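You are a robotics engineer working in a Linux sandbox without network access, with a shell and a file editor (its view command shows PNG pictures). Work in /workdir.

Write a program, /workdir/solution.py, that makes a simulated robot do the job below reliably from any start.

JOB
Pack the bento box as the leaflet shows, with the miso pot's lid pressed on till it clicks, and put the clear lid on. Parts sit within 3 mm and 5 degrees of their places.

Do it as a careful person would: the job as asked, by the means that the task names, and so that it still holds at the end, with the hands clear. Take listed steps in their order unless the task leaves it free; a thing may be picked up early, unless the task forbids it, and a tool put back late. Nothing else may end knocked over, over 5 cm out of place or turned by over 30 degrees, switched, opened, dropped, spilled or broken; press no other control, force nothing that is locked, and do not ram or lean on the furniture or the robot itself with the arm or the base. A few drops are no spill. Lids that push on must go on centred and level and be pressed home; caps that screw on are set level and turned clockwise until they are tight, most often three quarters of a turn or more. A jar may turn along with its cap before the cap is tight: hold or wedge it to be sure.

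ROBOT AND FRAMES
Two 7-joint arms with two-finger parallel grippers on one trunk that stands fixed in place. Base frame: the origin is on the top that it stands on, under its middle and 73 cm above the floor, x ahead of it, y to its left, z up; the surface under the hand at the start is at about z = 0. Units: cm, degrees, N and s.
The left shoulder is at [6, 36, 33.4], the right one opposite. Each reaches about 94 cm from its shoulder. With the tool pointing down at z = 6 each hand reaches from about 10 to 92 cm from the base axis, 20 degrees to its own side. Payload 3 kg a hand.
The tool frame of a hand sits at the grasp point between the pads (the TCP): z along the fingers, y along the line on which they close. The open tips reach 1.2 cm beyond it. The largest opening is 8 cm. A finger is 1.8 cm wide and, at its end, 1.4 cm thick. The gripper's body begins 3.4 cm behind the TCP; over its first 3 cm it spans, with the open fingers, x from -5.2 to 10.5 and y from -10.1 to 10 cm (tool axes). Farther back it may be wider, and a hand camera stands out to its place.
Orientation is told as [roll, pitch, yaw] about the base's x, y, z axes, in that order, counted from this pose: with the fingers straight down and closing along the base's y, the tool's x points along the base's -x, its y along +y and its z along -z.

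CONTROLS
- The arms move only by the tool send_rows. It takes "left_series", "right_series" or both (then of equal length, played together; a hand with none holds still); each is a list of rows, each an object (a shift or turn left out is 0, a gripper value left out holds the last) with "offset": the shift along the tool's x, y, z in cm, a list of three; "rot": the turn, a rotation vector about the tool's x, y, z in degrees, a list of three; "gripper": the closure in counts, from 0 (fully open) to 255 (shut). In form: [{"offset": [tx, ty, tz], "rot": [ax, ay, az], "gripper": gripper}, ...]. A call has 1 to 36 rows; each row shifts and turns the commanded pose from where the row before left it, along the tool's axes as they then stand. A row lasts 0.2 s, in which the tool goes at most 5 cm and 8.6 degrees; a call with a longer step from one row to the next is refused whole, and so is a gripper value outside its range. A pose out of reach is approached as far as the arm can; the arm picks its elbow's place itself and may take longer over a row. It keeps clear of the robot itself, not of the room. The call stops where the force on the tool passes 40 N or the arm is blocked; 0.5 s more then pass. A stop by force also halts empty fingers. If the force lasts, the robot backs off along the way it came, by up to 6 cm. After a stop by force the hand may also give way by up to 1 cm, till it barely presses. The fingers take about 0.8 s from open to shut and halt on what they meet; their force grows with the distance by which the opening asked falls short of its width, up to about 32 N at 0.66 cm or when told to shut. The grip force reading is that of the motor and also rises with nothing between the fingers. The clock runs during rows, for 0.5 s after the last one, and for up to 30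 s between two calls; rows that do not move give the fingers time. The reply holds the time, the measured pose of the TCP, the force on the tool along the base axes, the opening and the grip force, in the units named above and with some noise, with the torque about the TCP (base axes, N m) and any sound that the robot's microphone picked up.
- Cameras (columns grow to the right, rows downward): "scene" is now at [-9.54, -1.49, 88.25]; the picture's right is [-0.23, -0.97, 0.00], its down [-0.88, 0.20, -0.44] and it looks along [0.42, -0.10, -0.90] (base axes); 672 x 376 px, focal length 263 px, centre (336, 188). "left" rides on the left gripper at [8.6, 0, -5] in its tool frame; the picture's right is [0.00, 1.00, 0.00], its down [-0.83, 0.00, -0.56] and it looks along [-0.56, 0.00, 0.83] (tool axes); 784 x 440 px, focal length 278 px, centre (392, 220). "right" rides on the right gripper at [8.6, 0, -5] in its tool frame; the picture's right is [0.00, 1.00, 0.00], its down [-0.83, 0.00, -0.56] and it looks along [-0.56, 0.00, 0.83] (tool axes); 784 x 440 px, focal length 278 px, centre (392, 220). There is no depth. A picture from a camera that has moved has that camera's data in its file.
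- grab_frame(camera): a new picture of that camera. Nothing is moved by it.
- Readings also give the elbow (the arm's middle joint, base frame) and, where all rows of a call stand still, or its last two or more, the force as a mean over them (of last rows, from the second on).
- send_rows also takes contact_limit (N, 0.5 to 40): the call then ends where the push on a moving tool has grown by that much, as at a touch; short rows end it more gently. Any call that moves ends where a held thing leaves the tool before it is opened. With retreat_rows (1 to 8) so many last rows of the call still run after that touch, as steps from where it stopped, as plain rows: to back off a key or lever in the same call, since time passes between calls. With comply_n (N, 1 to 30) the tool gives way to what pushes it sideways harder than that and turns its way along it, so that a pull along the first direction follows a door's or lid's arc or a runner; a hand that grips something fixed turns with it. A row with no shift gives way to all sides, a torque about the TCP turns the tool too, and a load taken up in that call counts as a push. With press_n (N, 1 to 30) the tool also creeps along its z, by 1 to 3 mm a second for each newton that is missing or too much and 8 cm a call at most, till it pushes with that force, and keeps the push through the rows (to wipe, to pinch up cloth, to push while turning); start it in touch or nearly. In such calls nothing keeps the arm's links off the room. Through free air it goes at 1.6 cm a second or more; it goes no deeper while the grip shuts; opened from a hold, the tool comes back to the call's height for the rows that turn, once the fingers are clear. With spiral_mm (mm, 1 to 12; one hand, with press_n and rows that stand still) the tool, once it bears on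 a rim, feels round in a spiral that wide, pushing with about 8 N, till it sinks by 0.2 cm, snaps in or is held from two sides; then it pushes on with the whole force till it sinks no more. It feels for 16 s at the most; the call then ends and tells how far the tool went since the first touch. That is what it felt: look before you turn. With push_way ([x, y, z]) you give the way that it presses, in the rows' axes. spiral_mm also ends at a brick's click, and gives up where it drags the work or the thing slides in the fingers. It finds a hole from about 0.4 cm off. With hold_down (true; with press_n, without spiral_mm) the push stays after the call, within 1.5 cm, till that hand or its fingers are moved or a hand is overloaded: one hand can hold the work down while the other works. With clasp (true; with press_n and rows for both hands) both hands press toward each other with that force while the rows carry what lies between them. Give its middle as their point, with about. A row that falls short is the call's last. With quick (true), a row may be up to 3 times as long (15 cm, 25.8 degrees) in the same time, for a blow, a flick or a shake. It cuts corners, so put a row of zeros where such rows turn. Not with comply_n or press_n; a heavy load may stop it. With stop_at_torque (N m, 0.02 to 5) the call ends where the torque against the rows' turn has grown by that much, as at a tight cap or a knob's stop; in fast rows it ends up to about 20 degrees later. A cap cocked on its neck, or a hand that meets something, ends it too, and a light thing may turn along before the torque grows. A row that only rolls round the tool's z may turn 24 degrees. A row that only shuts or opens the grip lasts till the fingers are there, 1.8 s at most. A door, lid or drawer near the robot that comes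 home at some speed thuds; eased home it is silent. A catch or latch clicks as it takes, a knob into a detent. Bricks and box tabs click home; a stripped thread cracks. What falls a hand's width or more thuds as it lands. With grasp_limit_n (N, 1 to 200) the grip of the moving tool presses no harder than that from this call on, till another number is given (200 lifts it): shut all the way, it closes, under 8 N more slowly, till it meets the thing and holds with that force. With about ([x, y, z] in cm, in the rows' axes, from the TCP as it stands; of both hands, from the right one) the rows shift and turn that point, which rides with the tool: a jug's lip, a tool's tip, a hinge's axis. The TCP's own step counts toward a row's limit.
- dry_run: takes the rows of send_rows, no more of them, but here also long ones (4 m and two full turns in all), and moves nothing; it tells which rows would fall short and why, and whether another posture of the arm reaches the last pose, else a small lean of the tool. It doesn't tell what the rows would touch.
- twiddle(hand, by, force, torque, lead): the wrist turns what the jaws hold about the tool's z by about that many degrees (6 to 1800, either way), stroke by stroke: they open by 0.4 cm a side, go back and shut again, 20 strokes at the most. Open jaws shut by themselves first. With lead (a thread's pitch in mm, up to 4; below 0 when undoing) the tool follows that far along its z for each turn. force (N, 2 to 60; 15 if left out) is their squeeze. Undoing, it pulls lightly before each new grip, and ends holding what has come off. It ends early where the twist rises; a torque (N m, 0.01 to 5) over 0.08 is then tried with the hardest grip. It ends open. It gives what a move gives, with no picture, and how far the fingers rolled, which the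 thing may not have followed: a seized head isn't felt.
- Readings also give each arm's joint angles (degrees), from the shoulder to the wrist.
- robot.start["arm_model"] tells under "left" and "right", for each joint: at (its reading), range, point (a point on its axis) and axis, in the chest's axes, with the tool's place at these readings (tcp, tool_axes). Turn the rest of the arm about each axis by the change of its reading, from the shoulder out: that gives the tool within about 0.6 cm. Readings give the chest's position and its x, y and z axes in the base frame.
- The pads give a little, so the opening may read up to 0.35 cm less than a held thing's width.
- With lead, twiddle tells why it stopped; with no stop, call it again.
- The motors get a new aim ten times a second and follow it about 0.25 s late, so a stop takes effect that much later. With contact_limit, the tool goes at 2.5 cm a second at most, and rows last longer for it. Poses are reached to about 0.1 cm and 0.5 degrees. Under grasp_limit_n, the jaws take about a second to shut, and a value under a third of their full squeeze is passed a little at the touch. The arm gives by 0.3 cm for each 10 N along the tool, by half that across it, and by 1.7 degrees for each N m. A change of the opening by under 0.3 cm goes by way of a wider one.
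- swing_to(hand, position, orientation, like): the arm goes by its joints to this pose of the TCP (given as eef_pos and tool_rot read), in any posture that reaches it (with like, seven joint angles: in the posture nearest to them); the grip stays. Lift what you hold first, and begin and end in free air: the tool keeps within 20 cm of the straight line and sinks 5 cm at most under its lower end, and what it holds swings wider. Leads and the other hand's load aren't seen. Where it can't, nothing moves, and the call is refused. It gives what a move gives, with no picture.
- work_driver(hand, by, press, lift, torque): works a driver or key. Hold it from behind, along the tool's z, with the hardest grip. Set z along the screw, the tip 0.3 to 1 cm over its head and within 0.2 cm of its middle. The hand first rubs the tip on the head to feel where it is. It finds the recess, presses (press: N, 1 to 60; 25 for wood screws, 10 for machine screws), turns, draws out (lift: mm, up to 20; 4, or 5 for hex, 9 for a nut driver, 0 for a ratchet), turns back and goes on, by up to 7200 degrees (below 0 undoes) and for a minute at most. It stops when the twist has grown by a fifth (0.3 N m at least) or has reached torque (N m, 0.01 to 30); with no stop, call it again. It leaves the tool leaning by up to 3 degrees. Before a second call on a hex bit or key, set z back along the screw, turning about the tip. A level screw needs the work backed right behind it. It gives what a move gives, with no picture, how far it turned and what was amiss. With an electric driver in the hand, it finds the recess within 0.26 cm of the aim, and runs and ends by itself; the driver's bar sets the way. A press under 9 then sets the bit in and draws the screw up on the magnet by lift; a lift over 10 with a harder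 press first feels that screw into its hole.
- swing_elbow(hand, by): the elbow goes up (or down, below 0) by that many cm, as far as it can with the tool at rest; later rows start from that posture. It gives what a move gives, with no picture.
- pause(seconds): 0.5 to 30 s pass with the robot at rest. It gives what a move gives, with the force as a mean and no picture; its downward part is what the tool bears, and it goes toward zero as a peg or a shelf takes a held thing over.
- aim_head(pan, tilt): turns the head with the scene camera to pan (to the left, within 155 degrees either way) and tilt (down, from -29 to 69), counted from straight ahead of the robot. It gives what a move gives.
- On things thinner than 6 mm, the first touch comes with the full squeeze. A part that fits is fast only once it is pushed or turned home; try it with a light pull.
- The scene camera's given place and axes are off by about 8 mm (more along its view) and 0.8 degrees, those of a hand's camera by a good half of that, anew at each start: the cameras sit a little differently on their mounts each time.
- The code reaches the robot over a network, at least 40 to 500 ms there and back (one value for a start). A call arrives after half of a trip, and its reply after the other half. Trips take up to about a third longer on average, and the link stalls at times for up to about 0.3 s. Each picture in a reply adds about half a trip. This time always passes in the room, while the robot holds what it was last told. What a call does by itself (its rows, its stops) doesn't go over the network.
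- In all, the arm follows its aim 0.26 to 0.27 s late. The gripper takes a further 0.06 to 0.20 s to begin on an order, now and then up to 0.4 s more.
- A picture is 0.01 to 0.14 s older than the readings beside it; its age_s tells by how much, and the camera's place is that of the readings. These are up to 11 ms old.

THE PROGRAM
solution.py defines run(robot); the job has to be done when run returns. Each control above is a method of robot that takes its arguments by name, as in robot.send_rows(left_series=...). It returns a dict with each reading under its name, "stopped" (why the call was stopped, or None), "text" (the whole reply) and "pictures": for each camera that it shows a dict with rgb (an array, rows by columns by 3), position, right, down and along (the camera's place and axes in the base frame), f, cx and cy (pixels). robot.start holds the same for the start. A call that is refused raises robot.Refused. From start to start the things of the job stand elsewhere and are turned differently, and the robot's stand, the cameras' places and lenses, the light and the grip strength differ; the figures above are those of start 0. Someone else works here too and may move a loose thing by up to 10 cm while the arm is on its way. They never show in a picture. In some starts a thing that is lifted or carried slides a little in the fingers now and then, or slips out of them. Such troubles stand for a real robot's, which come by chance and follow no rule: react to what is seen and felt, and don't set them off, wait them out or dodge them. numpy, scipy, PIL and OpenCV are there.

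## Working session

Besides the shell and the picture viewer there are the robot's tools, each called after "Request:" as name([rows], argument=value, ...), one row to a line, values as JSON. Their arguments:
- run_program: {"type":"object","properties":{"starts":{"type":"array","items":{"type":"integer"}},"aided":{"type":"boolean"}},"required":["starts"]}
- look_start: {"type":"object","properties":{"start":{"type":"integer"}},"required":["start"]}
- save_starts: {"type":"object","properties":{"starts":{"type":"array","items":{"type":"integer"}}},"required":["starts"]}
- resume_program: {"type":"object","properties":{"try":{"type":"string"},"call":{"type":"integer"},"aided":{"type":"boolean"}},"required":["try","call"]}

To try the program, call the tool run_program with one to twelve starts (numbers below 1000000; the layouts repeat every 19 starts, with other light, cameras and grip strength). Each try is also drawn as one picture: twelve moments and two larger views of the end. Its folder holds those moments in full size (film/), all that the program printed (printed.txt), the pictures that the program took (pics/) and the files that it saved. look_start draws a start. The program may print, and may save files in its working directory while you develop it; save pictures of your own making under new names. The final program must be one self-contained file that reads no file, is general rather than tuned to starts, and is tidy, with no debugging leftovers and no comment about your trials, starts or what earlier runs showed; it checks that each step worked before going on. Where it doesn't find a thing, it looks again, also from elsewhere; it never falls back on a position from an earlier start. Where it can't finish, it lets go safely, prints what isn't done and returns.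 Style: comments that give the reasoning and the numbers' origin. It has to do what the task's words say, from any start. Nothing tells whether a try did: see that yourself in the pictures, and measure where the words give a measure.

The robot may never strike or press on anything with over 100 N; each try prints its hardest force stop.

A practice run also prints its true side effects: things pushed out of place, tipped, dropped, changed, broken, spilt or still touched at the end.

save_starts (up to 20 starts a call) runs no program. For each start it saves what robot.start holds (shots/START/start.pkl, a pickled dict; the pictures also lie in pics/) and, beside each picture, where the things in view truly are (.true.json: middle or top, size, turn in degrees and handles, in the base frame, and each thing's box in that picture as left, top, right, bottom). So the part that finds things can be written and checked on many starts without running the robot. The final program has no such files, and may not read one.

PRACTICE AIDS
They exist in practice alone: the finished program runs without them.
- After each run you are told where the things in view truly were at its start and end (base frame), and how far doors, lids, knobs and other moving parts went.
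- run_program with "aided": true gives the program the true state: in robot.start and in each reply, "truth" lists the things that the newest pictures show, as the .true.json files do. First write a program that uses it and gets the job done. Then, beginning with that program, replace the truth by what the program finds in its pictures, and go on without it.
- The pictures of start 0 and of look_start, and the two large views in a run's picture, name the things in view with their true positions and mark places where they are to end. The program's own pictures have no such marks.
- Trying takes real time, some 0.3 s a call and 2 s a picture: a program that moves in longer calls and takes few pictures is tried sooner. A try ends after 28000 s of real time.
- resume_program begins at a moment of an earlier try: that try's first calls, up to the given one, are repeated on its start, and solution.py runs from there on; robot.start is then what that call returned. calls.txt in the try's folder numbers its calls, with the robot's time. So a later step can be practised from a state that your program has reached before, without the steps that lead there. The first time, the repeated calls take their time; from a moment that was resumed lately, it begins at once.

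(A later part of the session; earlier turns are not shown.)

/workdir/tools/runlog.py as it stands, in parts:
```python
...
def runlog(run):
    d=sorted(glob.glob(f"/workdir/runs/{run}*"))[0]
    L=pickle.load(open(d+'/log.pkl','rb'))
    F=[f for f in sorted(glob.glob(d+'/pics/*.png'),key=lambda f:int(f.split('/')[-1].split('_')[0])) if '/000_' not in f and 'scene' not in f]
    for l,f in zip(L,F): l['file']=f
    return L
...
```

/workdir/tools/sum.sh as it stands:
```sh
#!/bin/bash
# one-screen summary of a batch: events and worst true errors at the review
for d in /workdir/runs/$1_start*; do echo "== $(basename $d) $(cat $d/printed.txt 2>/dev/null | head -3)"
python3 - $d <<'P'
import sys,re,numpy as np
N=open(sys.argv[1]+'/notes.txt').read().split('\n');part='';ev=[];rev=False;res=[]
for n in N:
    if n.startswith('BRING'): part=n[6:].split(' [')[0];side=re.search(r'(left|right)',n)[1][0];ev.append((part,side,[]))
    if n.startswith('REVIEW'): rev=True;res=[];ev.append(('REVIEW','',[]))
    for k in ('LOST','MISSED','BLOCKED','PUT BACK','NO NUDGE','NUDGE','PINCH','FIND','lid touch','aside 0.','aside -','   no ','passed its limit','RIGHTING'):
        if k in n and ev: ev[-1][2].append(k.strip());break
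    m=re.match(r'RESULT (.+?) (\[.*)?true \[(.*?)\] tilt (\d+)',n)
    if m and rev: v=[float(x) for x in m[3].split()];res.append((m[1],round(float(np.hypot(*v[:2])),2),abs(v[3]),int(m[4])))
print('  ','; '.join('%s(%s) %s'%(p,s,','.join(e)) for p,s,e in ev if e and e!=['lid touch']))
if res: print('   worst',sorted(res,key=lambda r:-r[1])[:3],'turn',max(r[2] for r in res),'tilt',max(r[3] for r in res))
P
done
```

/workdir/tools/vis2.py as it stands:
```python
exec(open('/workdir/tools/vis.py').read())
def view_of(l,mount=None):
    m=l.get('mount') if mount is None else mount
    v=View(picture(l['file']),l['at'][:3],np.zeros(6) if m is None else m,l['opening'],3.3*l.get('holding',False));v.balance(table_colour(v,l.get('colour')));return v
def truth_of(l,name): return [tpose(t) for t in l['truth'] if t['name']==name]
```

Request:
run_program(starts=[24,26,27,28,29,30,32,33,34,35,36,37], aided=true)

```text
start 24: the program ran to its end; ended at 874 s after 523 calls; force stops 0; side effects: none; picture: runs/035_start24/film.png
truly, at the start (base frame, cm): bento box middle [26.1, -3.8, 2.4], turned -98.0 degrees; long divider middle [51.3, -34.8, 2.9], turned -81.0 degrees; short divider middle [47.7, -35.4, 2.9], turned -81.0 degrees; rice roll middle [33.4, 32.9, 2.3], turned -83.0 degrees; rice roll middle [34.1, 26.5, 2.3], turned -83.0 degrees; rice roll middle [34.9, 20.0, 2.3], turned -83.0 degrees; omelette slice middle [26.0, 25.5, 2.0], turned -83.0 degrees; omelette slice middle [26.8, 19.0, 2.0], turned -83.0 degrees; sushi roll middle [18.7, 24.6, 2.1], turned -83.0 degrees; sushi roll middle [19.5, 18.1, 2.1], turned -83.0 degrees; cherry tomato middle [17.9, 31.3, 2.1], turned -83.0 degrees; meatball middle [25.2, 32.1, 2.2],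 turned -83.0 degrees; green side cup middle [43.9, 8.4, 1.0], turned -115.0 degrees; orange side cup middle [41.9, -1.2, 1.0], turned -98.0 degrees; miso pot middle [43.3, -7.1, 1.3], turned -82.0 degrees; bento lid middle [26.5, -35.1, 1.7], turned -78.0 degrees
truly, at the end (base frame, cm): bento box middle [25.7, -3.5, 2.4], turned -98.0 degrees; long divider middle [25.7, -3.6, 2.4], turned -98.0 degrees; short divider middle [25.7, -3.5, 2.4], turned -8.0 degrees; rice roll middle [30.4, -1.9, 2.0], turned -97.0 degrees; rice roll middle [31.0, 1.8, 2.0], turned -97.0 degrees; rice roll middle [31.6, 5.3, 2.0], turned -97.0 degrees; omelette slice middle [21.9, 0.8, 1.7], turned -97.0 degrees; omelette slice middle [22.5, 5.3, 1.7], turned -98.0 degrees; sushi roll middle [20.5, -8.8, 1.8], turned -96.0 degrees; sushi roll middle [21.0, -5.3, 1.8], turned -98.0 degrees; cherry tomato middle [29.8, -7.5, 2.2], turned -76.0 degrees; meatball middle [29.0, -12.5, 2.3], turned -136.0 degrees; green side cup middle [29.8, -7.4, 1.5], turned -33.0 degrees; orange side cup middle [29.1, -12.7, 1.5], turned -16.0 degrees; miso pot middle [20.0, -12.5, 1.8], turned -179.0 degrees; bento lid middle [28.6, -23.4, 4.3], turned -84.0 degrees
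Stopped: not found: bento lid. Not done: bento lid.

start 26: the program ran to its end; ended at 796 s after 538 calls; force stops 0; side effects: none; picture: runs/035_start26/film.png
truly, at the start (base frame, cm): bento box middle [29.1, -3.8, 2.4], turned -94.0 degrees; long divider middle [42.9, -36.2, 2.9], turned -60.0 degrees; short divider middle [39.8, -38.0, 2.9], turned -60.0 degrees; rice roll middle [43.1, 32.8, 2.3], turned -76.0 degrees; rice roll middle [44.6, 26.5, 2.3], turned -76.0 degrees; rice roll middle [46.2, 20.2, 2.3], turned -76.0 degrees; omelette slice middle [36.7, 24.6, 2.0], turned -76.0 degrees; omelette slice middle [38.2, 18.3, 2.0], turned -76.0 degrees; sushi roll middle [29.6, 22.9, 2.1], turned -76.0 degrees; sushi roll middle [31.1, 16.6, 2.1], turned -76.0 degrees; cherry tomato middle [28.0, 29.4, 2.1], turned -76.0 degrees; meatball middle [35.1, 31.1, 2.2], turned -76.0 degrees; green side cup middle [44.1, 6.0, 1.0], turned -101.0 degrees; orange side cup middle [50.1, -7.4, 1.0], turned -90.0 degrees; miso pot middle [42.4, -7.2, 1.3], turned -103.0 degrees; bento lid middle [23.1, -33.0, 1.7], turned -90.0 degrees
truly, at the end (base frame, cm): bento box middle [28.1, -4.4, 2.4], turned -94.0 degrees; long divider middle [28.1, -4.3, 2.4], turned -94.0 degrees; short divider middle [28.1, -4.4, 2.4], turned -4.0 degrees; rice roll middle [32.7, -2.4, 2.0], turned -94.0 degrees; rice roll middle [33.0, 1.2, 2.0], turned -94.0 degrees; rice roll middle [33.2, 4.9, 2.0], turned -94.0 degrees; omelette slice middle [23.9, -0.5, 1.7], turned -94.0 degrees; omelette slice middle [24.2, 4.1, 1.7], turned -94.0 degrees; sushi roll middle [23.3, -10.1, 1.8], turned -94.0 degrees; sushi roll middle [23.4, -6.4, 1.8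], turned -94.0 degrees; cherry tomato middle [32.3, -8.0, 2.2], turned -79.0 degrees; meatball middle [32.0, -13.3, 2.3], turned -78.0 degrees; green side cup middle [32.4, -8.0, 1.5], turned -15.0 degrees; orange side cup middle [32.0, -13.3, 1.5], turned -5.0 degrees; miso pot middle [22.9, -13.7, 1.8], turned 163.0 degrees; bento lid middle [28.2, -4.4, 5.5], turned -94.0 degrees

start 27: the program ran to its end; ended at 647 s after 408 calls; force stops 7, the hardest at 48 N; side effects: none; picture: runs/035_start27/film.png
truly, at the start (base frame, cm): bento box middle [27.6, -3.3, 2.4], turned -88.0 degrees; long divider middle [50.1, -37.2, 2.9], turned -87.0 degrees; short divider middle [46.5, -37.4, 2.9], turned -87.0 degrees; rice roll middle [38.2, 29.8, 2.3], turned -99.0 degrees; rice roll middle [37.2, 23.4, 2.3], turned -99.0 degrees; rice roll middle [36.2, 17.0, 2.3], turned -99.0 degrees; omelette slice middle [29.1, 24.7, 2.0], turned -99.0 degrees; omelette slice middle [28.1, 18.3, 2.0], turned -99.0 degrees; sushi roll middle [21.9, 25.8, 2.1], turned -99.0 degrees; sushi roll middle [20.8, 19.4, 2.1], turned -99.0 degrees; cherry tomato middle [22.9, 32.4, 2.1], turned -99.0 degrees; meatball middle [30.1, 31.3, 2.2], turned -99.0 degrees; green side cup middle [42.8, 7.2, 1.0], turned -77.0 degrees; orange side cup middle [42.9, -1.3, 1.0], turned -112.0 degrees; miso pot middle [48.7, -10.6, 1.3], turned -73.0 degrees; bento lid middle [30.0, -35.8, 1.7], turned -99.0 degrees
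truly, at the end (base frame, cm): bento box middle [27.7, -3.1, 2.4], turned -88.0 degrees; long divider middle [27.7, -3.1, 2.4], turned -88.0 degrees; short divider middle [27.8, -3.1, 2.4], turned 2.0 degrees; rice roll middle [32.2, -0.5, 2.0], turned -88.0 degrees; rice roll middle [32.0, 3.0, 2.0], turned -88.0 degrees; rice roll middle [31.9, 6.7, 2.0], turned -88.0 degrees; omelette slice middle [23.1, 0.5, 1.7], turned -88.0 degrees; omelette slice middle [23.0, 5.0, 1.7], turned -88.0 degrees; sushi roll middle [23.3, -9.2, 1.8], turned -88.0 degrees; sushi roll middle [23.2, -5.6, 1.8], turned -89.0 degrees; cherry tomato middle [32.3, -6.3, 2.2], turned -170.0 degrees; meatball middle [32.4, -11.7, 2.3], turned -98.0 degrees; green side cup middle [32.3, -6.3, 1.5], turned 15.0 degrees; orange side cup middle [32.4, -11.7, 1.5], turned -20.0 degrees; miso pot middle [49.1, -9.2, 1.4], turned -14.0 degrees; bento lid middle [30.0, -35.8, 1.7], turned -99.0 degrees
Stopped: the miso pot could not be packed. Not done: miso pot, pot lid, bento lid.

start 28: the program ran to its end; ended at 832 s after 468 calls; force stops 1, the hardest at 40 N; side effects: none; picture: runs/035_start28/film.png
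truly, at the start (base frame, cm): bento box middle [29.4, -3.2, 2.4], turned -100.0 degrees; long divider middle [47.9, -37.8, 2.9], turned -64.0 degrees; short divider middle [44.7, -39.4, 2.9], turned -64.0 degrees; rice roll middle [41.3, 33.1, 2.3], turned -89.0 degrees; rice roll middle [41.4, 26.6, 2.3], turned -89.0 degrees; rice roll middle [41.5, 20.1, 2.3], turned -89.0 degrees; omelette slice middle [33.2, 26.5, 2.0], turned -89.0 degrees; omelette slice middle [33.3, 20.0, 2.0], turned -89.0 degrees; sushi roll middle [25.9, 26.4, 2.1], turned -89.0 degrees; sushi roll middle [26.0, 19.9, 2.1], turned -89.0 degrees; cherry tomato middle [25.8, 33.1, 2.1], turned -89.0 degrees; meatball middle [33.1, 33.2, 2.2], turned -89.0 degrees; green side cup middle [47.0, 7.6, 1.0], turned -98.0 degrees; orange side cup middle [49.1, -1.9, 1.0], turned -93.0 degrees; miso pot middle [47.6, -7.8, 1.3], turned -94.0 degrees; bento lid middle [24.2, -33.9, 1.7], turned -93.0 degrees
truly, at the end (base frame, cm): bento box middle [28.7, -3.4, 2.4], turned -98.0 degrees; long divider middle [28.6, -3.3, 2.4], turned -98.0 degrees; short divider middle [28.6, -3.4, 2.4], turned -8.0 degrees; rice roll middle [33.6, -1.5, 2.0], turned -97.0 degrees; rice roll middle [34.0, 1.9, 2.0], turned -97.0 degrees; rice roll middle [34.5, 5.5, 2.0], turned -97.0 degrees; omelette slice middle [24.8, 0.8, 1.7], turned -98.0 degrees; omelette slice middle [25.5, 5.4, 1.7], turned -98.0 degrees; sushi roll middle [23.4, -8.7, 1.8], turned -96.0 degrees; sushi roll middle [23.9, -5.1, 1.8], turned -97.0 degrees; cherry tomato middle [32.7, -7.2, 2.2], turned -142.0 degrees; meatball middle [31.9, -12.5, 2.3], turned -81.0 degrees; green side cup middle [32.8, -7.2, 1.5], turned -16.0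 degrees; orange side cup middle [32.0, -12.6, 1.5], turned -12.0 degrees; miso pot middle [23.0, -12.5, 1.8], turned 168.0 degrees; bento lid middle [28.6, -3.4, 5.5], turned -97.0 degrees

start 29: the program ran to its end; ended at 868 s after 526 calls; force stops 0; side effects: none; picture: runs/035_start29/film.png
truly, at the start (base frame, cm): bento box middle [29.0, 5.7, 2.4], turned -82.0 degrees; long divider middle [45.5, -22.6, 2.9], turned -84.0 degrees; short divider middle [42.0, -23.0, 2.9], turned -84.0 degrees; rice roll middle [35.6, 42.3, 2.3], turned -84.0 degrees; rice roll middle [36.2, 35.8, 2.3], turned -84.0 degrees; rice roll middle [36.9, 29.3, 2.3], turned -84.0 degrees; omelette slice middle [28.1, 34.9, 2.0], turned -84.0 degrees; omelette slice middle [28.8, 28.5, 2.0], turned -84.0 degrees; sushi roll middle [20.8, 34.2, 2.1], turned -84.0 degrees; sushi roll middle [21.5, 27.7, 2.1], turned -84.0 degrees; meatball middle [27.4, 41.6, 2.2], turned -84.0 degrees; green side cup middle [46.4, 19.3, 1.0], turned -107.0 degrees; orange side cup middle [46.2, 10.1, 1.0], turned -85.0 degrees; miso pot middle [44.3, 2.8, 1.3], turned -92.0 degrees; bento lid middle [23.2, -26.7, 1.7], turned -96.0 degrees; pot lid middle [46.8, -3.1, 0.6], turned 120.0 degrees
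truly, at the end (base frame, cm): bento box middle [29.0, 5.3, 2.4], turned -82.0 degrees; long divider middle [29.0, 5.3, 2.4], turned -82.0 degrees; short divider middle [29.0, 5.3, 2.4], turned -172.0 degrees; rice roll middle [33.1, 8.4, 2.0], turned -81.0 degrees; rice roll middle [32.6, 11.9, 2.0], turned -82.0 degrees; rice roll middle [32.0, 15.6, 2.0], turned -82.0 degrees; omelette slice middle [24.0, 8.3, 1.7], turned -82.0 degrees; omelette slice middle [23.3, 12.9, 1.7], turned -82.0 degrees; sushi roll middle [25.4, -1.2, 1.8], turned -82.0 degrees; sushi roll middle [24.9, 2.4, 1.8], turned -81.0 degrees; cherry tomato middle [33.9, 2.8, 2.2], turned 15.0 degrees; meatball middle [34.7, -2.7, 2.3], turned 33.0 degrees; green side cup middle [33.9, 2.7, 1.5], turned -8.0 degrees; orange side cup middle [34.6, -2.7, 1.5], turned 13.0 degrees; miso pot middle [25.9, -4.8, 1.8], turned 6.0 degrees; bento lid middle [29.0, 5.3, 5.5], turned -82.0 degrees

start 30: the program ran to its end; ended at 817 s after 474 calls; force stops 0; side effects: none; picture: runs/035_start30/film.png
truly, at the start (base frame, cm): bento box middle [27.2, -4.5, 2.4], turned -98.0 degrees; long divider middle [48.3, -36.3, 2.9], turned -97.0 degrees; short divider middle [44.8, -35.9, 2.9], turned -97.0 degrees; rice roll middle [35.8, 29.8, 2.3], turned -93.0 degrees; rice roll middle [35.4, 23.3, 2.3], turned -93.0 degrees; rice roll middle [35.1, 16.8, 2.3], turned -93.0 degrees; omelette slice middle [27.2, 23.7, 2.0], turned -93.0 degrees; omelette slice middle [26.9, 17.2, 2.0], turned -93.0 degrees; sushi roll middle [19.9, 24.1, 2.1], turned -93.0 degrees; sushi roll middle [19.6, 17.6, 2.1], turned -93.0 degrees; cherry tomato middle [20.3, 30.8, 2.1],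 turned -93.0 degrees; meatball middle [27.6, 30.4, 2.2], turned -93.0 degrees; green side cup middle [49.6, 5.3, 1.0], turned -102.0 degrees; orange side cup middle [42.9, -1.8, 1.0], turned -83.0 degrees; miso pot middle [44.7, -9.5, 1.3], turned -59.0 degrees; bento lid middle [27.2, -37.6, 1.7], turned -90.0 degrees
truly, at the end (base frame, cm): bento box middle [26.4, -4.8, 2.4], turned -97.0 degrees; long divider middle [26.5, -4.7, 2.4], turned -97.0 degrees; short divider middle [26.5, -4.8, 2.4], turned -7.0 degrees; rice roll middle [31.2, -2.8, 2.0], turned -96.0 degrees; rice roll middle [31.6, 0.6, 2.0], turned -97.0 degrees; rice roll middle [32.2, 4.2, 2.0], turned -96.0 degrees; omelette slice middle [22.5, -0.5, 1.7], turned -97.0 degrees; omelette slice middle [23.1, 4.0, 1.7], turned -98.0 degrees; sushi roll middle [21.2, -10.2, 1.8], turned -98.0 degrees; sushi roll middle [21.7, -6.7, 1.8], turned -96.0 degrees; cherry tomato middle [30.5, -8.5, 2.2], turned -100.0 degrees; meatball middle [29.8, -14.0, 2.3], turned -101.0 degrees; green side cup middle [30.4, -8.5, 1.5], turned 0.0 degrees; orange side cup middle [29.8, -14.0, 1.5], turned 0.0 degrees; miso pot middle [20.8, -13.7, 1.8], turned -156.0 degrees; bento lid middle [26.4, -4.9, 5.5], turned -97.0 degrees

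start 32: the program ran to its end; ended at 977 s after 551 calls; force stops 0; side effects: none; picture: runs/035_start32/film.png
truly, at the start (base frame, cm): bento box middle [25.7, -4.0, 2.4], turned -82.0 degrees; long divider middle [49.1, -33.5, 2.9], turned -90.0 degrees; short divider middle [45.5, -33.5, 2.9], turned -90.0 degrees; rice roll middle [34.1, 32.0, 2.3], turned -99.0 degrees; rice roll middle [33.1, 25.5, 2.3], turned -99.0 degrees; rice roll middle [32.0, 19.1, 2.3], turned -99.0 degrees; omelette slice middle [25.0, 26.8, 2.0], turned -99.0 degrees; omelette slice middle [23.9, 20.4, 2.0], turned -99.0 degrees; sushi roll middle [17.8, 28.0, 2.1], turned -99.0 degrees; sushi roll middle [16.7, 21.5, 2.1], turned -99.0 degrees; cherry tomato middle [18.8, 34.6, 2.1], turned -99.0 degrees; meatball middle [26.0, 33.4, 2.2], turned -99.0 degrees; green side cup middle [46.0, 11.9, 1.0], turned -84.0 degrees; orange side cup middle [48.6, -0.6, 1.0], turned -90.0 degrees; miso pot middle [41.9, -7.7, 1.3], turned -74.0 degrees; bento lid middle [27.1, -35.5, 1.7], turned -120.0 degrees
truly, at the end (base frame, cm): bento box middle [25.2, -4.3, 2.4], turned -81.0 degrees; long divider middle [25.2, -4.2, 2.4], turned -81.0 degrees; short divider middle [25.2, -4.3, 2.4], turned -171.0 degrees; rice roll middle [29.3, -1.2, 2.0], turned -80.0 degrees; rice roll middle [28.7, 2.3, 2.0], turned -81.0 degrees; rice roll middle [28.2, 5.9, 2.0], turned -80.0 degrees; omelette slice middle [20.3, -1.3, 1.7], turned -81.0 degrees; omelette slice middle [19.5, 3.2, 1.7], turned -81.0 degrees; sushi roll middle [21.7, -11.0, 1.8], turned -80.0 degrees; sushi roll middle [21.2, -7.4, 1.8], turned -81.0 degrees; cherry tomato middle [30.3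, -6.9, 2.2], turned -105.0 degrees; meatball middle [31.1, -12.0, 2.3], turned -134.0 degrees; green side cup middle [30.3, -6.9, 1.5], turned 15.0 degrees; orange side cup middle [31.1, -12.1, 1.5], turned 9.0 degrees; miso pot middle [22.3, -14.5, 1.8], turned -155.0 degrees; bento lid middle [25.2, -4.3, 5.5], turned -81.0 degrees

start 33: the program ran to its end; ended at 164 s after 83 calls; force stops 0; side effects: none; picture: runs/035_start33/film.png
truly, at the start (base frame, cm): bento box middle [25.6, -3.5, 2.4], turned -83.0 degrees; long divider middle [48.9, -34.9, 2.9], turned -91.0 degrees; short divider middle [45.3, -34.9, 2.9], turned -91.0 degrees; rice roll middle [35.3, 32.6, 2.3], turned -95.0 degrees; rice roll middle [34.8, 26.1, 2.3], turned -95.0 degrees; rice roll middle [34.2, 19.6, 2.3], turned -95.0 degrees; omelette slice middle [26.6, 26.8, 2.0], turned -95.0 degrees; omelette slice middle [26.0, 20.3, 2.0], turned -95.0 degrees; sushi roll middle [19.3, 27.5, 2.1], turned -95.0 degrees; sushi roll middle [18.8, 21.0, 2.1], turned -95.0 degrees; cherry tomato middle [19.9, 34.1, 2.1], turned -95.0 degrees; meatball middle [27.2, 33.5, 2.2], turned -95.0 degrees; green side cup middle [47.2, 7.0, 1.0], turned -108.0 degrees; orange side cup middle [45.4, -3.5, 1.0], turned -57.0 degrees; miso pot middle [40.6, -10.5, 1.3], turned -101.0 degrees; bento lid middle [26.8, -37.4, 1.7], turned -115.0 degrees
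truly, at the end (base frame, cm): bento box middle [16.0, -2.7, 2.4], turned -83.0 degrees; long divider middle [37.5, -22.5, 1.0], turned -164.0 degrees; short divider middle [42.4, -34.4, 2.9], turned -87.0 degrees; rice roll middle [35.3, 32.6, 2.3], turned -95.0 degrees; rice roll middle [34.8, 26.1, 2.3], turned -95.0 degrees; rice roll middle [34.2, 19.6, 2.3], turned -95.0 degrees; omelette slice middle [26.6, 26.8, 2.0], turned -95.0 degrees; omelette slice middle [26.0, 20.3, 2.0], turned -95.0 degrees; sushi roll middle [19.3, 27.5, 2.1], turned -95.0 degrees; sushi roll middle [18.8, 21.0, 2.1], turned -95.0 degrees; cherry tomato middle [19.9, 34.1, 2.1], turned -95.0 degrees; meatball middle [27.2, 33.5, 2.2], turned -95.0 degrees; green side cup middle [47.2, 7.0, 1.0], turned -108.0 degrees; orange side cup middle [45.4, -3.5, 1.0], turned -57.0 degrees; miso pot middle [40.6, -10.5, 1.3], turned -101.0 degrees; bento lid middle [26.1, -37.4, 1.7], turned -113.0 degrees
Stopped: not found: short divider. Not done: long divider, short divider, rice roll, rice roll, rice roll, omelette slice, omelette slice, orange side cup, green side cup, meatball, cherry tomato, sushi roll, sushi roll, miso pot, pot lid, bento lid.

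start 34: the program ran to its end; ended at 852 s after 483 calls; force stops 0; side effects: none; picture: runs/035_start34/film.png
truly, at the start (base frame, cm): bento box middle [31.4, -0.4, 2.4], turned -92.0 degrees; long divider middle [49.6, -38.5, 2.9], turned -84.0 degrees; short divider middle [46.0, -38.8, 2.9], turned -84.0 degrees; rice roll middle [42.3, 32.0, 2.3], turned -89.0 degrees; rice roll middle [42.4, 25.5, 2.3], turned -89.0 degrees; rice roll middle [42.5, 19.0, 2.3], turned -89.0 degrees; omelette slice middle [34.2, 25.4, 2.0], turned -89.0 degrees; omelette slice middle [34.3, 18.9, 2.0], turned -89.0 degrees; sushi roll middle [26.9, 25.3, 2.1], turned -89.0 degrees; sushi roll middle [27.0, 18.8, 2.1], turned -89.0 degrees; cherry tomato middle [26.8, 32.0, 2.1], turned -89.0 degrees; meatball middle [34.1, 32.1, 2.2], turned -89.0 degrees; green side cup middle [47.6, 7.7, 1.0], turned -76.0 degrees; orange side cup middle [47.3, -2.2, 1.0], turned -61.0 degrees; miso pot middle [48.0, -10.7, 1.3], turned -86.0 degrees; bento lid middle [30.0, -37.1, 1.7], turned -88.0 degrees
truly, at the end (base frame, cm): bento box middle [31.4, -0.9, 2.4], turned -92.0 degrees; long divider middle [31.4, -0.8, 2.4], turned -92.0 degrees; short divider middle [31.4, -0.9, 2.4], turned -2.0 degrees; rice roll middle [36.0, 1.4, 2.0], turned -91.0 degrees; rice roll middle [36.1, 4.9, 2.0], turned -92.0 degrees; rice roll middle [36.2, 8.6, 2.0], turned -92.0 degrees; omelette slice middle [27.0, 3.0, 1.7], turned -92.0 degrees; omelette slice middle [27.3, 7.6, 1.7], turned -92.0 degrees; sushi roll middle [26.7, -6.7, 1.8], turned -93.0 degrees; sushi roll middle [26.9, -3.0, 1.8], turned -91.0 degrees; cherry tomato middle [35.8, -4.3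, 2.2], turned -121.0 degrees; meatball middle [35.4, -9.8, 2.3], turned -90.0 degrees; green side cup middle [35.7, -4.3, 1.5], turned 11.0 degrees; orange side cup middle [35.5, -9.8, 1.5], turned 27.0 degrees; miso pot middle [26.6, -10.3, 1.8], turned 2.0 degrees; bento lid middle [31.3, -0.8, 5.5], turned -92.0 degrees

start 35: the program ran to its end; ended at 739 s after 500 calls; force stops 0; side effects: none; picture: runs/035_start35/film.png
truly, at the start (base frame, cm): bento box middle [30.0, -3.3, 2.4], turned -85.0 degrees; long divider middle [49.6, -36.5, 2.9], turned -92.0 degrees; short divider middle [46.0, -36.4, 2.9], turned -92.0 degrees; rice roll middle [39.1, 27.8, 2.3], turned -125.0 degrees; rice roll middle [35.4, 22.5, 2.3], turned -125.0 degrees; rice roll middle [31.7, 17.2, 2.3], turned -125.0 degrees; omelette slice middle [28.6, 27.2, 2.0], turned -125.0 degrees; omelette slice middle [24.9, 21.8, 2.0], turned -125.0 degrees; sushi roll middle [22.6, 31.3, 2.1], turned -125.0 degrees; sushi roll middle [18.9, 26.0, 2.1], turned -125.0 degrees; cherry tomato middle [26.5, 36.8, 2.1], turned -125.0 degrees; meatball middle [32.5, 32.7, 2.2], turned -125.0 degrees; green side cup middle [46.5, 6.9, 1.0], turned -81.0 degrees; orange side cup middle [45.2, -0.7, 1.0], turned -91.0 degrees; miso pot middle [46.4, -10.3, 1.3], turned -82.0 degrees; bento lid middle [29.5, -31.9, 1.7], turned -98.0 degrees
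truly, at the end (base frame, cm): bento box middle [30.1, -3.5, 2.4], turned -85.0 degrees; long divider middle [30.0, -3.5, 2.4], turned -85.0 degrees; short divider middle [30.1, -3.5, 2.4], turned -175.0 degrees; rice roll middle [34.4, -0.7, 2.0], turned -85.0 degrees; rice roll middle [34.1, 2.9, 2.0], turned -85.0 degrees; rice roll middle [33.7, 6.4, 2.0], turned -85.0 degrees; omelette slice middle [25.4, -0.2, 1.7], turned -85.0 degrees; omelette slice middle [24.9, 4.4, 1.7], turned -85.0 degrees; sushi roll middle [26.2, -9.9, 1.8], turned -86.0 degrees; sushi roll middle [25.8, -6.3, 1.8], turned -85.0 degrees; cherry tomato middle [34.9, -6.4, 2.2], turned -164.0 degrees; meatball middle [35.3, -11.8, 2.3], turned -119.0 degrees; green side cup middle [34.9, -6.5, 1.5], turned 14.0 degrees; orange side cup middle [35.4, -11.8, 1.5], turned -4.0 degrees; miso pot middle [26.5, -13.5, 1.8], turned 14.0 degrees; bento lid middle [30.0, -3.5, 5.5], turned -85.0 degrees

start 36: the program ran to its end; ended at 939 s after 543 calls; force stops 0; side effects: none; picture: runs/035_start36/film.png
truly, at the start (base frame, cm): bento box middle [30.6, -14.2, 2.4], turned -92.0 degrees; long divider middle [52.1, -47.1, 2.9], turned -120.0 degrees; short divider middle [48.9, -45.3, 2.9], turned -120.0 degrees; rice roll middle [32.5, 20.5, 2.3], turned -103.0 degrees; rice roll middle [31.0, 14.1, 2.3], turned -103.0 degrees; rice roll middle [29.6, 7.8, 2.3], turned -103.0 degrees; omelette slice middle [23.0, 16.0, 2.0], turned -103.0 degrees; omelette slice middle [21.6, 9.6, 2.0], turned -103.0 degrees; sushi roll middle [15.9, 17.6, 2.1], turned -103.0 degrees; sushi roll middle [14.5, 11.3, 2.1], turned -103.0 degrees; cherry tomato middle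 [17.4, 24.1, 2.1], turned -103.0 degrees; meatball middle [24.5, 22.5, 2.2], turned -103.0 degrees; green side cup middle [45.2, -2.9, 1.0], turned -93.0 degrees; orange side cup middle [45.3, -10.8, 1.0], turned -103.0 degrees; miso pot middle [43.7, -19.8, 1.3], turned -66.0 degrees; bento lid middle [30.2, -44.9, 1.7], turned -90.0 degrees
truly, at the end (base frame, cm): bento box middle [30.5, -14.3, 2.4], turned -92.0 degrees; long divider middle [30.4, -14.4, 2.4], turned -92.0 degrees; short divider middle [30.5, -14.4, 2.4], turned 178.0 degrees; rice roll middle [35.1, -12.1, 2.0], turned -91.0 degrees; rice roll middle [35.1, -8.5, 2.0], turned -91.0 degrees; rice roll middle [35.2, -4.8, 2.0], turned -91.0 degrees; omelette slice middle [26.1, -10.5, 1.7], turned -92.0 degrees; omelette slice middle [26.3, -5.9, 1.7], turned -92.0 degrees; sushi roll middle [25.9, -20.3, 1.8], turned -94.0 degrees; sushi roll middle [26.0, -16.6, 1.8], turned -91.0 degrees; cherry tomato middle [34.8, -17.6, 2.2], turned -149.0 degrees; meatball middle [34.5, -23.1, 2.3], turned -103.0 degrees; green side cup middle [34.8, -17.6, 1.5], turned -5.0 degrees; orange side cup middle [34.6, -23.1, 1.5], turned -14.0 degrees; miso pot middle [25.7, -23.9, 1.8], turned -157.0 degrees; bento lid middle [30.5, -14.3, 5.5], turned -92.0 degrees

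start 37: the program ran to its end; ended at 780 s after 467 calls; force stops 0; side effects: none; picture: runs/035_start37/film.png
truly, at the start (base frame, cm): bento box middle [28.2, -4.8, 2.4], turned -86.0 degrees; long divider middle [48.8, -37.4, 2.9], turned -96.0 degrees; short divider middle [45.2, -37.0, 2.9], turned -96.0 degrees; rice roll middle [33.3, 28.0, 2.3], turned -98.0 degrees; rice roll middle [32.4, 21.6, 2.3], turned -98.0 degrees; rice roll middle [31.4, 15.2, 2.3], turned -98.0 degrees; omelette slice middle [24.2, 22.8, 2.0], turned -98.0 degrees; omelette slice middle [23.3, 16.3, 2.0], turned -98.0 degrees; sushi roll middle [17.0, 23.8, 2.1], turned -98.0 degrees; sushi roll middle [16.1, 17.4, 2.1], turned -98.0 degrees; cherry tomato middle [18.0, 30.5, 2.1], turned -98.0 degrees; meatball middle [25.2, 29.4, 2.2], turned -98.0 degrees; green side cup middle [44.6, 9.4, 1.0], turned -69.0 degrees; orange side cup middle [47.4, -3.3, 1.0], turned -85.0 degrees; miso pot middle [49.1, -10.6, 1.3], turned -73.0 degrees; bento lid middle [29.7, -34.1, 1.7], turned -85.0 degrees
truly, at the end (base frame, cm): bento box middle [28.2, -5.0, 2.4], turned -86.0 degrees; long divider middle [28.2, -5.0, 2.4], turned -86.0 degrees; short divider middle [28.2, -5.0, 2.4], turned -176.0 degrees; rice roll middle [32.6, -2.3, 2.0], turned -87.0 degrees; rice roll middle [32.4, 1.2, 2.0], turned -87.0 degrees; rice roll middle [32.1, 4.8, 2.0], turned -86.0 degrees; omelette slice middle [23.5, -1.6, 1.7], turned -87.0 degrees; omelette slice middle [23.2, 2.9, 1.7], turned -86.0 degrees; sushi roll middle [24.2, -11.3, 1.8], turned -85.0 degrees; sushi roll middle [23.9, -7.7, 1.8], turned -87.0 degrees; cherry tomato middle [32.9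, -8.1, 2.2], turned -97.0 degrees; meatball middle [33.1, -13.6, 2.3], turned -125.0 degrees; green side cup middle [32.9, -8.0, 1.5], turned 24.0 degrees; orange side cup middle [33.2, -13.5, 1.5], turned 9.0 degrees; miso pot middle [24.4, -15.0, 1.8], turned -160.0 degrees; bento lid middle [28.1, -5.1, 5.5], turned -86.0 degrees
```

```bash
cd /workdir; tools/sum.sh 035; echo; tail -42 runs/035_start24/notes.txt | cut -c1-190; echo; sed -n 28,70p runs/035_start33/notes.txt | cut -c1-190
```

```text
== 035_start24 Stopped: not found: bento lid. Not done: bento lid.
   long divider(r) LOST,FIND; meatball(r) NUDGE; sushi roll(r) MISSED,FIND; bento lid(l) LOST,FIND
   worst [('meatball', 0.23, 0.0, 0), ('rice roll', 0.18, 0.88, 0), ('rice roll', 0.17, 0.8, 0)] turn 1.8 tilt 0
== 035_start26 
   omelette slice(r) MISSED,FIND; omelette slice(r) MISSED,FIND; omelette slice(r) MISSED,FIND; omelette slice(r) MISSED,FIND; REVIEW() PINCH,PINCH
   worst [('meatball', 0.19, 0.0, 0), ('orange side cup', 0.19, 0.0, 0), ('rice roll', 0.13, 0.12, 0)] turn 0.17 tilt 0
== 035_start27 Stopped: the miso pot could not be packed. Not done: miso pot, pot lid, bento lid.
   miso pot(l) LOST,FIND; miso pot(r) passed its limit; miso pot(r) passed its limit; miso pot(r) passed its limit; miso pot(r) passed its limit; miso pot(r) passed its limit; miso pot(r) passed its limit; miso pot(r) passed its limit
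== 035_start28 
   green side cup(r) passed its limit
   worst [('meatball', 0.23, 0.0, 10), ('omelette slice', 0.21, 0.37, 0), ('sushi roll', 0.17, 1.65, 0)] turn 1.65 tilt 10
== 035_start29 
   rice roll(r) NUDGE; green side cup(r) no; meatball(r) no; sushi roll(r) NUDGE
   worst [('sushi roll', 0.09, 0.32, 0), ('rice roll', 0.09, 0.29, 0), ('rice roll', 0.08, 0.27, 0)] turn 0.76 tilt 10
== 035_start30 
   green side cup(r) LOST,FIND; meatball(r) PINCH,no
   worst [('rice roll', 0.15, 0.18, 0), ('omelette slice', 0.12, 0.76, 0), ('sushi roll', 0.11, 1.3, 0)] turn 1.3 tilt 10
== 035_start32 
   pot lid(l) lid touch,NUDGE; REVIEW() NUDGE
   worst [('cherry tomato', 0.15, 0.0, 0), ('green side cup', 0.15, 0.0, 0), ('meatball', 0.14, 0.0, 0)] turn 0.5 tilt 0
== 035_start33 Stopped: not found: short divider. Not done: long divider, short divider, rice roll, rice roll, rice roll, omelette slice, omelette slice, orange side cup, green side cup, meatball, cherry tomato, sushi roll, sushi roll, miso pot, pot lid, bento lid.
   long divider(r) LOST,FIND
== 035_start34 
   rice roll(r) LOST,FIND; omelette slice(r) LOST,FIND; meatball(r) PINCH
   worst [('meatball', 0.2, 0.0, 10), ('orange side cup', 0.2, 0.0, 0), ('rice roll', 0.18, 0.05, 0)] turn 1.07 tilt 10
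== 035_start35 
   orange side cup(r) LOST,FIND; green side cup(r) NUDGE; bento lid(l) FIND
   worst [('rice roll', 0.13, 0.03, 0), ('cherry tomato', 0.13, 0.0, 0), ('omelette slice', 0.11, 0.03, 0)] turn 1.06 tilt 0
== 035_start36 
   rice roll(r) LOST,FIND; meatball(r) PINCH; sushi roll(l) NUDGE; bento lid(r) LOST,FIND
   worst [('meatball', 0.17, 0.0, 0), ('sushi roll', 0.15, 2.38, 0), ('orange side cup', 0.15, 0.0, 0)] turn 2.38 tilt 0
== 035_start37 
   
   worst [('meatball', 0.26, 0.0, 0), ('orange side cup', 0.21, 0.0, 0), ('sushi roll', 0.16, 1.33, 0)] turn 1.33 tilt 0

   [pic 109 call 472 t 778 locate_box]
   box [-0.02 -0.    0.    0.1 ] 0.56 err [0.01 0.01 0.   0.22]
   [pic 110 call 474 t 780 inspect]
   see cherry tomato [ 29.82  -7.51   0.9  -82.78] 0.94 err [ 0.02 -0.01  0.    0.  ]
   see green side cup [29.84 -7.42  0.5  -7.78] 0.95 err [ 0.04 -0.02  0.    0.  ]
   rim [ 0.03 -0.01  0.   -0.08] 0.99
RESULT cherry tomato [0.11 0.09] 0.14 0.0 true [0.11 0.1  0.   0.  ] tilt 0 top 3.5
RESULT green side cup [0.02 0.1 ] d [ 0.09 -0.01] true [0.01 0.09 0.   0.  ] tilt 0 top 2.6
   [pic 111 call 476 t 782 locate_box]
   box [-0.01 -0.    0.   -0.04] 0.87 err [0.   0.01 0.   0.18]
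   [pic 112 call 478 t 784 inspect]
   see meatball [ 29.08 -12.48   0.9  -97.73] 0.88 err [0.08 0.02 0.   0.  ]
   see orange side cup [ 29.15 -12.66   0.5   -7.6 ] 0.94 err [0.05 0.04 0.   0.  ]
   rim [ 0.05  0.04  0.   -0.08] 0.92
RESULT meatball [-0.21  0.04] 0.22 0.0 true [-0.23 -0.01  0.    0.  ] tilt 0 top 3.7
RESULT orange side cup [-0.05  0.14] d [-0.16 -0.1 ] true [-0.05  0.12  0.    0.  ] tilt 0 top 2.6
   [pic 113 call 480 t 786 locate_box]
   box [ 0.05 -0.01  0.    0.07] 0.81 err [ 0.05 -0.01  0.    0.25]
BRING bento lid [ 26.43 -35.03   0.   -77.71] left [  26.43  -35.03    3.2  -167.71    0.      0.  ] 8.00 put [  25.75   -3.51    7.   -187.75    0.      0.  ] True 23.10
   [pic 114 call 483 t 791 sight]
   see bento lid [ 26.47 -35.03   0.   -77.68] 0.81 err [-0.03  0.07  0.    0.32]
   [pic 115 call 486 t 801 sight]
   hover [ 0.03 -0.1   0.    0.22] 0.40
   shut [ 0.08  0.06  0.06  0.08 -0.2   0.4 ] 5.96
   [pic 116 call 495 t 815 hangs_level]
   hangs [ 0.28  0.13 -0.04 -0.13] 0.53 slide [-0.08 -0.02 -0.01 -0.4 ] tilt 0
   <496> stopped in row 18 (left hand): the held thing left the tool
   [pic 117 call 497 t 820 lost]
   LOST [  28.    -16.98   12.18 -178.8     0.2     0.4 ] 0.02
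   [pic 118 call 500 t 823 locate_box]
   box [-0.05  0.04  0.   -0.12] 0.62 err [-0.    0.04  0.    0.14]
   [pic 119 call 502 t 826 find]
   FIND bento lid [ 28.   -16.98   0.   -77.6 ] 0.00 err [-0.6   6.42  0.    6.4 ] tilt 12
   [pic 120 call 505 t 836 survey]
   [pic 121 call 507 t 838 survey]
   [pic 122 call 509 t 842 survey]
   [pic 123 call 511 t 847 survey]
   [pic 124 call 513 t 851 survey]
   [pic 125 call 515 t 855 survey]
   [pic 126 call 517 t 859 survey]
   [pic 127 call 519 t 863 survey]
   [pic 128 call 521 t 867 survey]

found meatball [ 27.19  33.57   0.8  -90.  ] 0.98375106 err [-0.01  0.07  0.    0.  ]
BRING long divider [ 48.82 -34.96   1.   -90.96] right [ 48.82 -34.96   4.3   89.04   0.     0.  ] 1.80 put [25.6  -3.52  3.8  97.19  0.    0.  ] True 30.40
   [pic 10 call 26 t 54 see_divider]
   ends long divider err [-0.05 -0.04  0.    0.01]
   ends short divider err [-0.05  0.03  0.    0.07]
   [pic 11 call 28 t 59 sight]
   hover [ 0.14 -0.    0.   -0.01] 0.95
   shut [0.04 0.04 0.08 0.09 0.2  0.  ] 0.34
   [pic 12 call 34 t 72 carry]
   box still? [ 0.19  1.95  0.   -2.52] 0.08 err [ 9.6  -0.82  0.    0.19]
   [pic 13 call 36 t 74 locate_box]
   box [-9.98  0.91  0.    0.64] 0.25 err [-0.38  0.09  0.    0.83]
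   [pic 14 call 38 t 76 locate_box]
   box [-9.97  0.86  0.    0.06] 0.33 err [-0.37  0.04  0.    0.24]
   [pic 15 call 40 t 78 locate_box]
   box [-9.7   0.9   0.    0.02] 0.69 err [-0.1   0.08  0.    0.2 ]
   [pic 16 call 42 t 83 find_box]
   [pic 17 call 44 t 86 find_box]
   [pic 18 call 46 t 91 find_box]
   [pic 19 call 48 t 94 find_box]
   [pic 20 call 50 t 96 find_box]
   [pic 21 call 52 t 100 find_box]
   <53> heard: thud | stopped in row 4 (right hand): the held thing left the tool
   [pic 22 call 54 t 102 find_box]
   [pic 23 call 56 t 106 find_box]
   [pic 24 call 58 t 111 lost]
   LOST [16.02 -2.41  9.55 97.2   0.2  -0.2 ] 8.00
   [pic 25 call 61 t 114 locate_box]
   box [-0.02  0.01  0.   -0.05] 0.77 err [-0.07  0.06 -0.    0.12]
   [pic 26 call 63 t 115 find]
   FIND long divider [ 23.78  -3.67   0.5  -82.96] 0.19924562 err [-13.72  18.83   0.5   81.04] tilt 86
   [pic 27 call 65 t 120 survey]
   [pic 28 call 67 t 123 survey]
   [pic 29 call 69 t 127 survey]
found bento lid [  26.03  -37.38    0.   -113.38] 0.60 err [-0.07  0.02  0.   -0.38]
found pot lid [ 47.08 -16.03   0.   -90.  ] 0.9921704
found green side cup [ 47.17   7.03   0.   -90.  ] 0.9937539 err [-0.03  0.03  0.    0.  ]
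found orange side cup [ 45.39  -3.49   0.   -90.  ] 0.9377248 err [-0.01  0.01  0.    0.  ]
found omelette slice [ 25.98  20.38   0.8  -94.86] 1.0 err [-0.02  0.08  0.    0.14]
found omelette slice [ 26.54  26.95   0.8  -89.77] 0.6424321 err [-0.06  0.15  0.    5.23]
found sushi roll [ 19.34  27.47   0.8  -92.8 ] 1.00 err [ 0.04 -0.03  0.    2.2 ]
found sushi roll [ 18.78  21.01   0.8  -94.76] 0.96 err [-0.02  0.01  0.    0.24]
found rice roll [ 34.14  19.67   0.8  -92.82] 1 err [-0.06  0.07  0.    2.18]
```

```bash
cd /workdir; awk '/BRING miso pot/{f=1} f' runs/035_start27/notes.txt | cut -c1-220 | head -50; echo; grep -n -B3 -A3 "passed its limit\|blocked" runs/035_start28/trace.txt | cut -c1-330
```

```text
BRING miso pot [ 48.63 -10.6    0.   -90.  ] left [ 48.63 -10.6    2.2   -0.     0.     0.  ] 4.20 put [ 23.51 -12.85   2.7  -88.13   0.     0.  ] True 54.70
   [pic 70 call 351 t 555 sight]
   see miso pot [ 48.67 -10.57   0.   -90.  ] 0.91 err [-0.03  0.03  0.    0.  ]
   shut [-0.05 -0.01  0.09  0.2   0.2   0.1 ] 2.74
   <356> stopped in row 12 (left hand): the held thing left the tool
   [pic 71 call 357 t 565 lost]
   LOST [ 48.65 -10.52   6.9    0.2    0.1    0.  ] 0.95
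   [pic 72 call 360 t 568 locate_box]
   box [-0.01  0.05  0.    0.01] 0.99 err [-0.07 -0.    0.   -0.12]
   [pic 73 call 362 t 572 find]
   FIND miso pot [ 68.95 -12.94   0.   -90.  ] 0.504702 err [19.85 -3.74  0.4   0.  ] tilt 90
   [pic 74 call 364 t 575 free_spots]
BRING miso pot [ 68.95 -12.94   0.   -90.  ] right [ 68.81 -12.94   2.18   0.   -10.     0.  ] 4.20 put [ 43.36   1.5    2.18   0.   -10.     0.  ] False -12.40
   <368> stopped in row 14 (right hand): the force on the tool passed its limit at 40 N (the readings are from after th
   [pic 75 call 372 t 589 free_spots]
BRING miso pot [ 68.95 -12.94   0.   -90.  ] right [ 68.81 -12.94   2.18   0.   -10.     0.  ] 4.20 put [ 43.36 -13.5    2.18   0.   -10.     0.  ] False 17.90
   <374> stopped in row 14 (right hand): the force on the tool passed its limit at 45 N (the readings are from after th
   [pic 76 call 378 t 598 free_spots]
BRING miso pot [ 68.95 -12.94   0.   -90.  ] right [ 68.81 -12.94   2.18   0.   -10.     0.  ] 4.20 put [ 43.36 -13.5    2.18   0.   -10.     0.  ] False 15.30
   <380> stopped in row 14 (right hand): the force on the tool passed its limit at 48 N (the readings are from after th
   [pic 77 call 384 t 608 free_spots]
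BRING miso pot [ 68.95 -12.94   0.   -90.  ] right [ 68.81 -12.94   2.18   0.   -10.     0.  ] 4.20 put [ 43.36 -13.5    2.18   0.   -10.     0.  ] False 16.20
   <386> stopped in row 14 (right hand): the force on the tool passed its limit at 46 N (the readings are from after th
   [pic 78 call 390 t 618 free_spots]
BRING miso pot [ 68.95 -12.94   0.   -90.  ] right [ 68.81 -12.94   2.18   0.   -10.     0.  ] 4.20 put [ 43.36 -13.5    2.18   0.   -10.     0.  ] False 15.50
   <392> stopped in row 14 (right hand): the force on the tool passed its limit at 40 N (the readings are from after th
   [pic 79 call 396 t 627 free_spots]
BRING miso pot [ 68.95 -12.94   0.   -90.  ] right [ 68.81 -12.94   2.18   0.   -10.     0.  ] 4.20 put [ 43.36 -13.5    2.18   0.   -10.     0.  ] False 16.30
   <398> stopped in row 14 (right hand): the force on the tool passed its limit at 40 N (the readings are from after th
   [pic 80 call 402 t 636 free_spots]
BRING miso pot [ 68.95 -12.94   0.   -90.  ] right [ 68.81 -12.94   2.18   0.   -10.     0.  ] 4.20 put [ 43.36 -13.5    2.18   0.   -10.     0.  ] False 15.60
   <404> stopped in row 14 (right hand): the force on the tool passed its limit at 40 N (the readings are from after th

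184-232 t425 send_ r put_in/set_down/trim n1 at [33.1 -7.   4.1 81.1 -0.1  0.2] e [ 0.15 -0.18 -0.04  0.18 -0.17 -0.13] o4.69 F [-0.4  0.5 -0.9] J [ 45  16   2 155  -2   9 -33] 
185-233 t426 send_ r put_in/set_down/feel_to n2 at [33.1 -7.   3.6 80.5  0.  -0.1] e [ 0.16 -0.16 -0.12 -0.14 -0.07 -0.23] o4.69 F [ 0.2  0.9 -1.3] J [ 46  17   1 155  -2   8 -32] 
186-234 t428 send_ r put_in/set_down/trim n1 at [33.1 -7.   3.7 81.  -0.1 -0.2] e [ 0.18 -0.15 -0.06  0.15 -0.1  -0.4 ] o4.69 F [ 0.2 -0.6 -1.1] J [ 46  17   1 155  -2   8 -32] 
187:235 t429 send_ r set_down/release/open_to n1 at [33.1 -7.   3.8 81.   0.  -0.5] e [ 0.16 -0.15  0.01  0.15  0.   -0.7 ] o5.39 F [0.1 0.8 0.6] J [ 46  17   0 155  -3   8 -32] stopped in row 1 (right hand): the force on the tool passed its limit at 40 N (the readings are from after the stop)
188-236 t430 send_ r set_down/release/rise n4 at [33.1 -7.   8.5 81.   0.  -0.5] e [ 0.05 -0.01  0.01  0.    0.    0.  ] o5.38 F [-0.6  0.3  0.4] J [ 45   7   1 156  -2  16 -32] 
189-237 t433 send_ r look_down_on/look_from/travel n6 at [29.9  0.9 17.2 81.2 34.3  0.4] e [ 0.12 -0.28  0.2   0.2   0.1   0.4 ] o7.97 F [ 0.2 -0.2  0.6] J [ 56  14   6 124 -12  75 -13] 
190-239 t435 send_ r look_down_on/look_from/travel n3 at [34.4 -1.4 10.1 81.1 24.   0.1] e [ 0.22 -0.1   0.21  0.1   0.    0.1 ] o7.97 F [ 0.8 -0.3 -0.9] J [ 51  18   3 132 -14  54 -16] 
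```

```bash
cd /workdir; cat > /tmp/a.py <<'E'
exec(open('/workdir/tools/vis2.py').read())
ims=[]
for r,k in (('035_start24',119),('035_start27',73),('035_start33',28),('035_start33',13)):
    l=runlog(r)[k];v=view_of(l);ims.append(np.clip(v.rgb*200,0,255).astype(np.uint8)[::-1,::-1,::-1])
    for t in l['truth']:
        if t['tilt']>5: print(r,t)
cv2.imwrite('/workdir/view/a.png',np.vstack([np.hstack(ims[:2]),np.hstack(ims[2:])]))
E
python3 /tmp/a.py
```

```text
035_start24 {'name': 'bento lid', 'centre': [28.6, -23.4, 4.3], 'size': [25.4, 19.4, 3.3], 'yaw': -84.0, 'tilt': 12, 'foot_top_z': [0.0, 8.7]}
035_start27 {'name': 'miso pot', 'centre': [49.1, -9.2, 1.4], 'size': [2.8, 2.8, 2.6], 'yaw': -14.0, 'tilt': 90, 'foot_top_z': [-0.4, 3.2]}
035_start33 {'name': 'long divider', 'centre': [37.5, -22.5, 1.0], 'size': [23.4, 0.4, 3.8], 'yaw': -164.0, 'tilt': 86, 'foot_top_z': [0.0, 2.1]}
```

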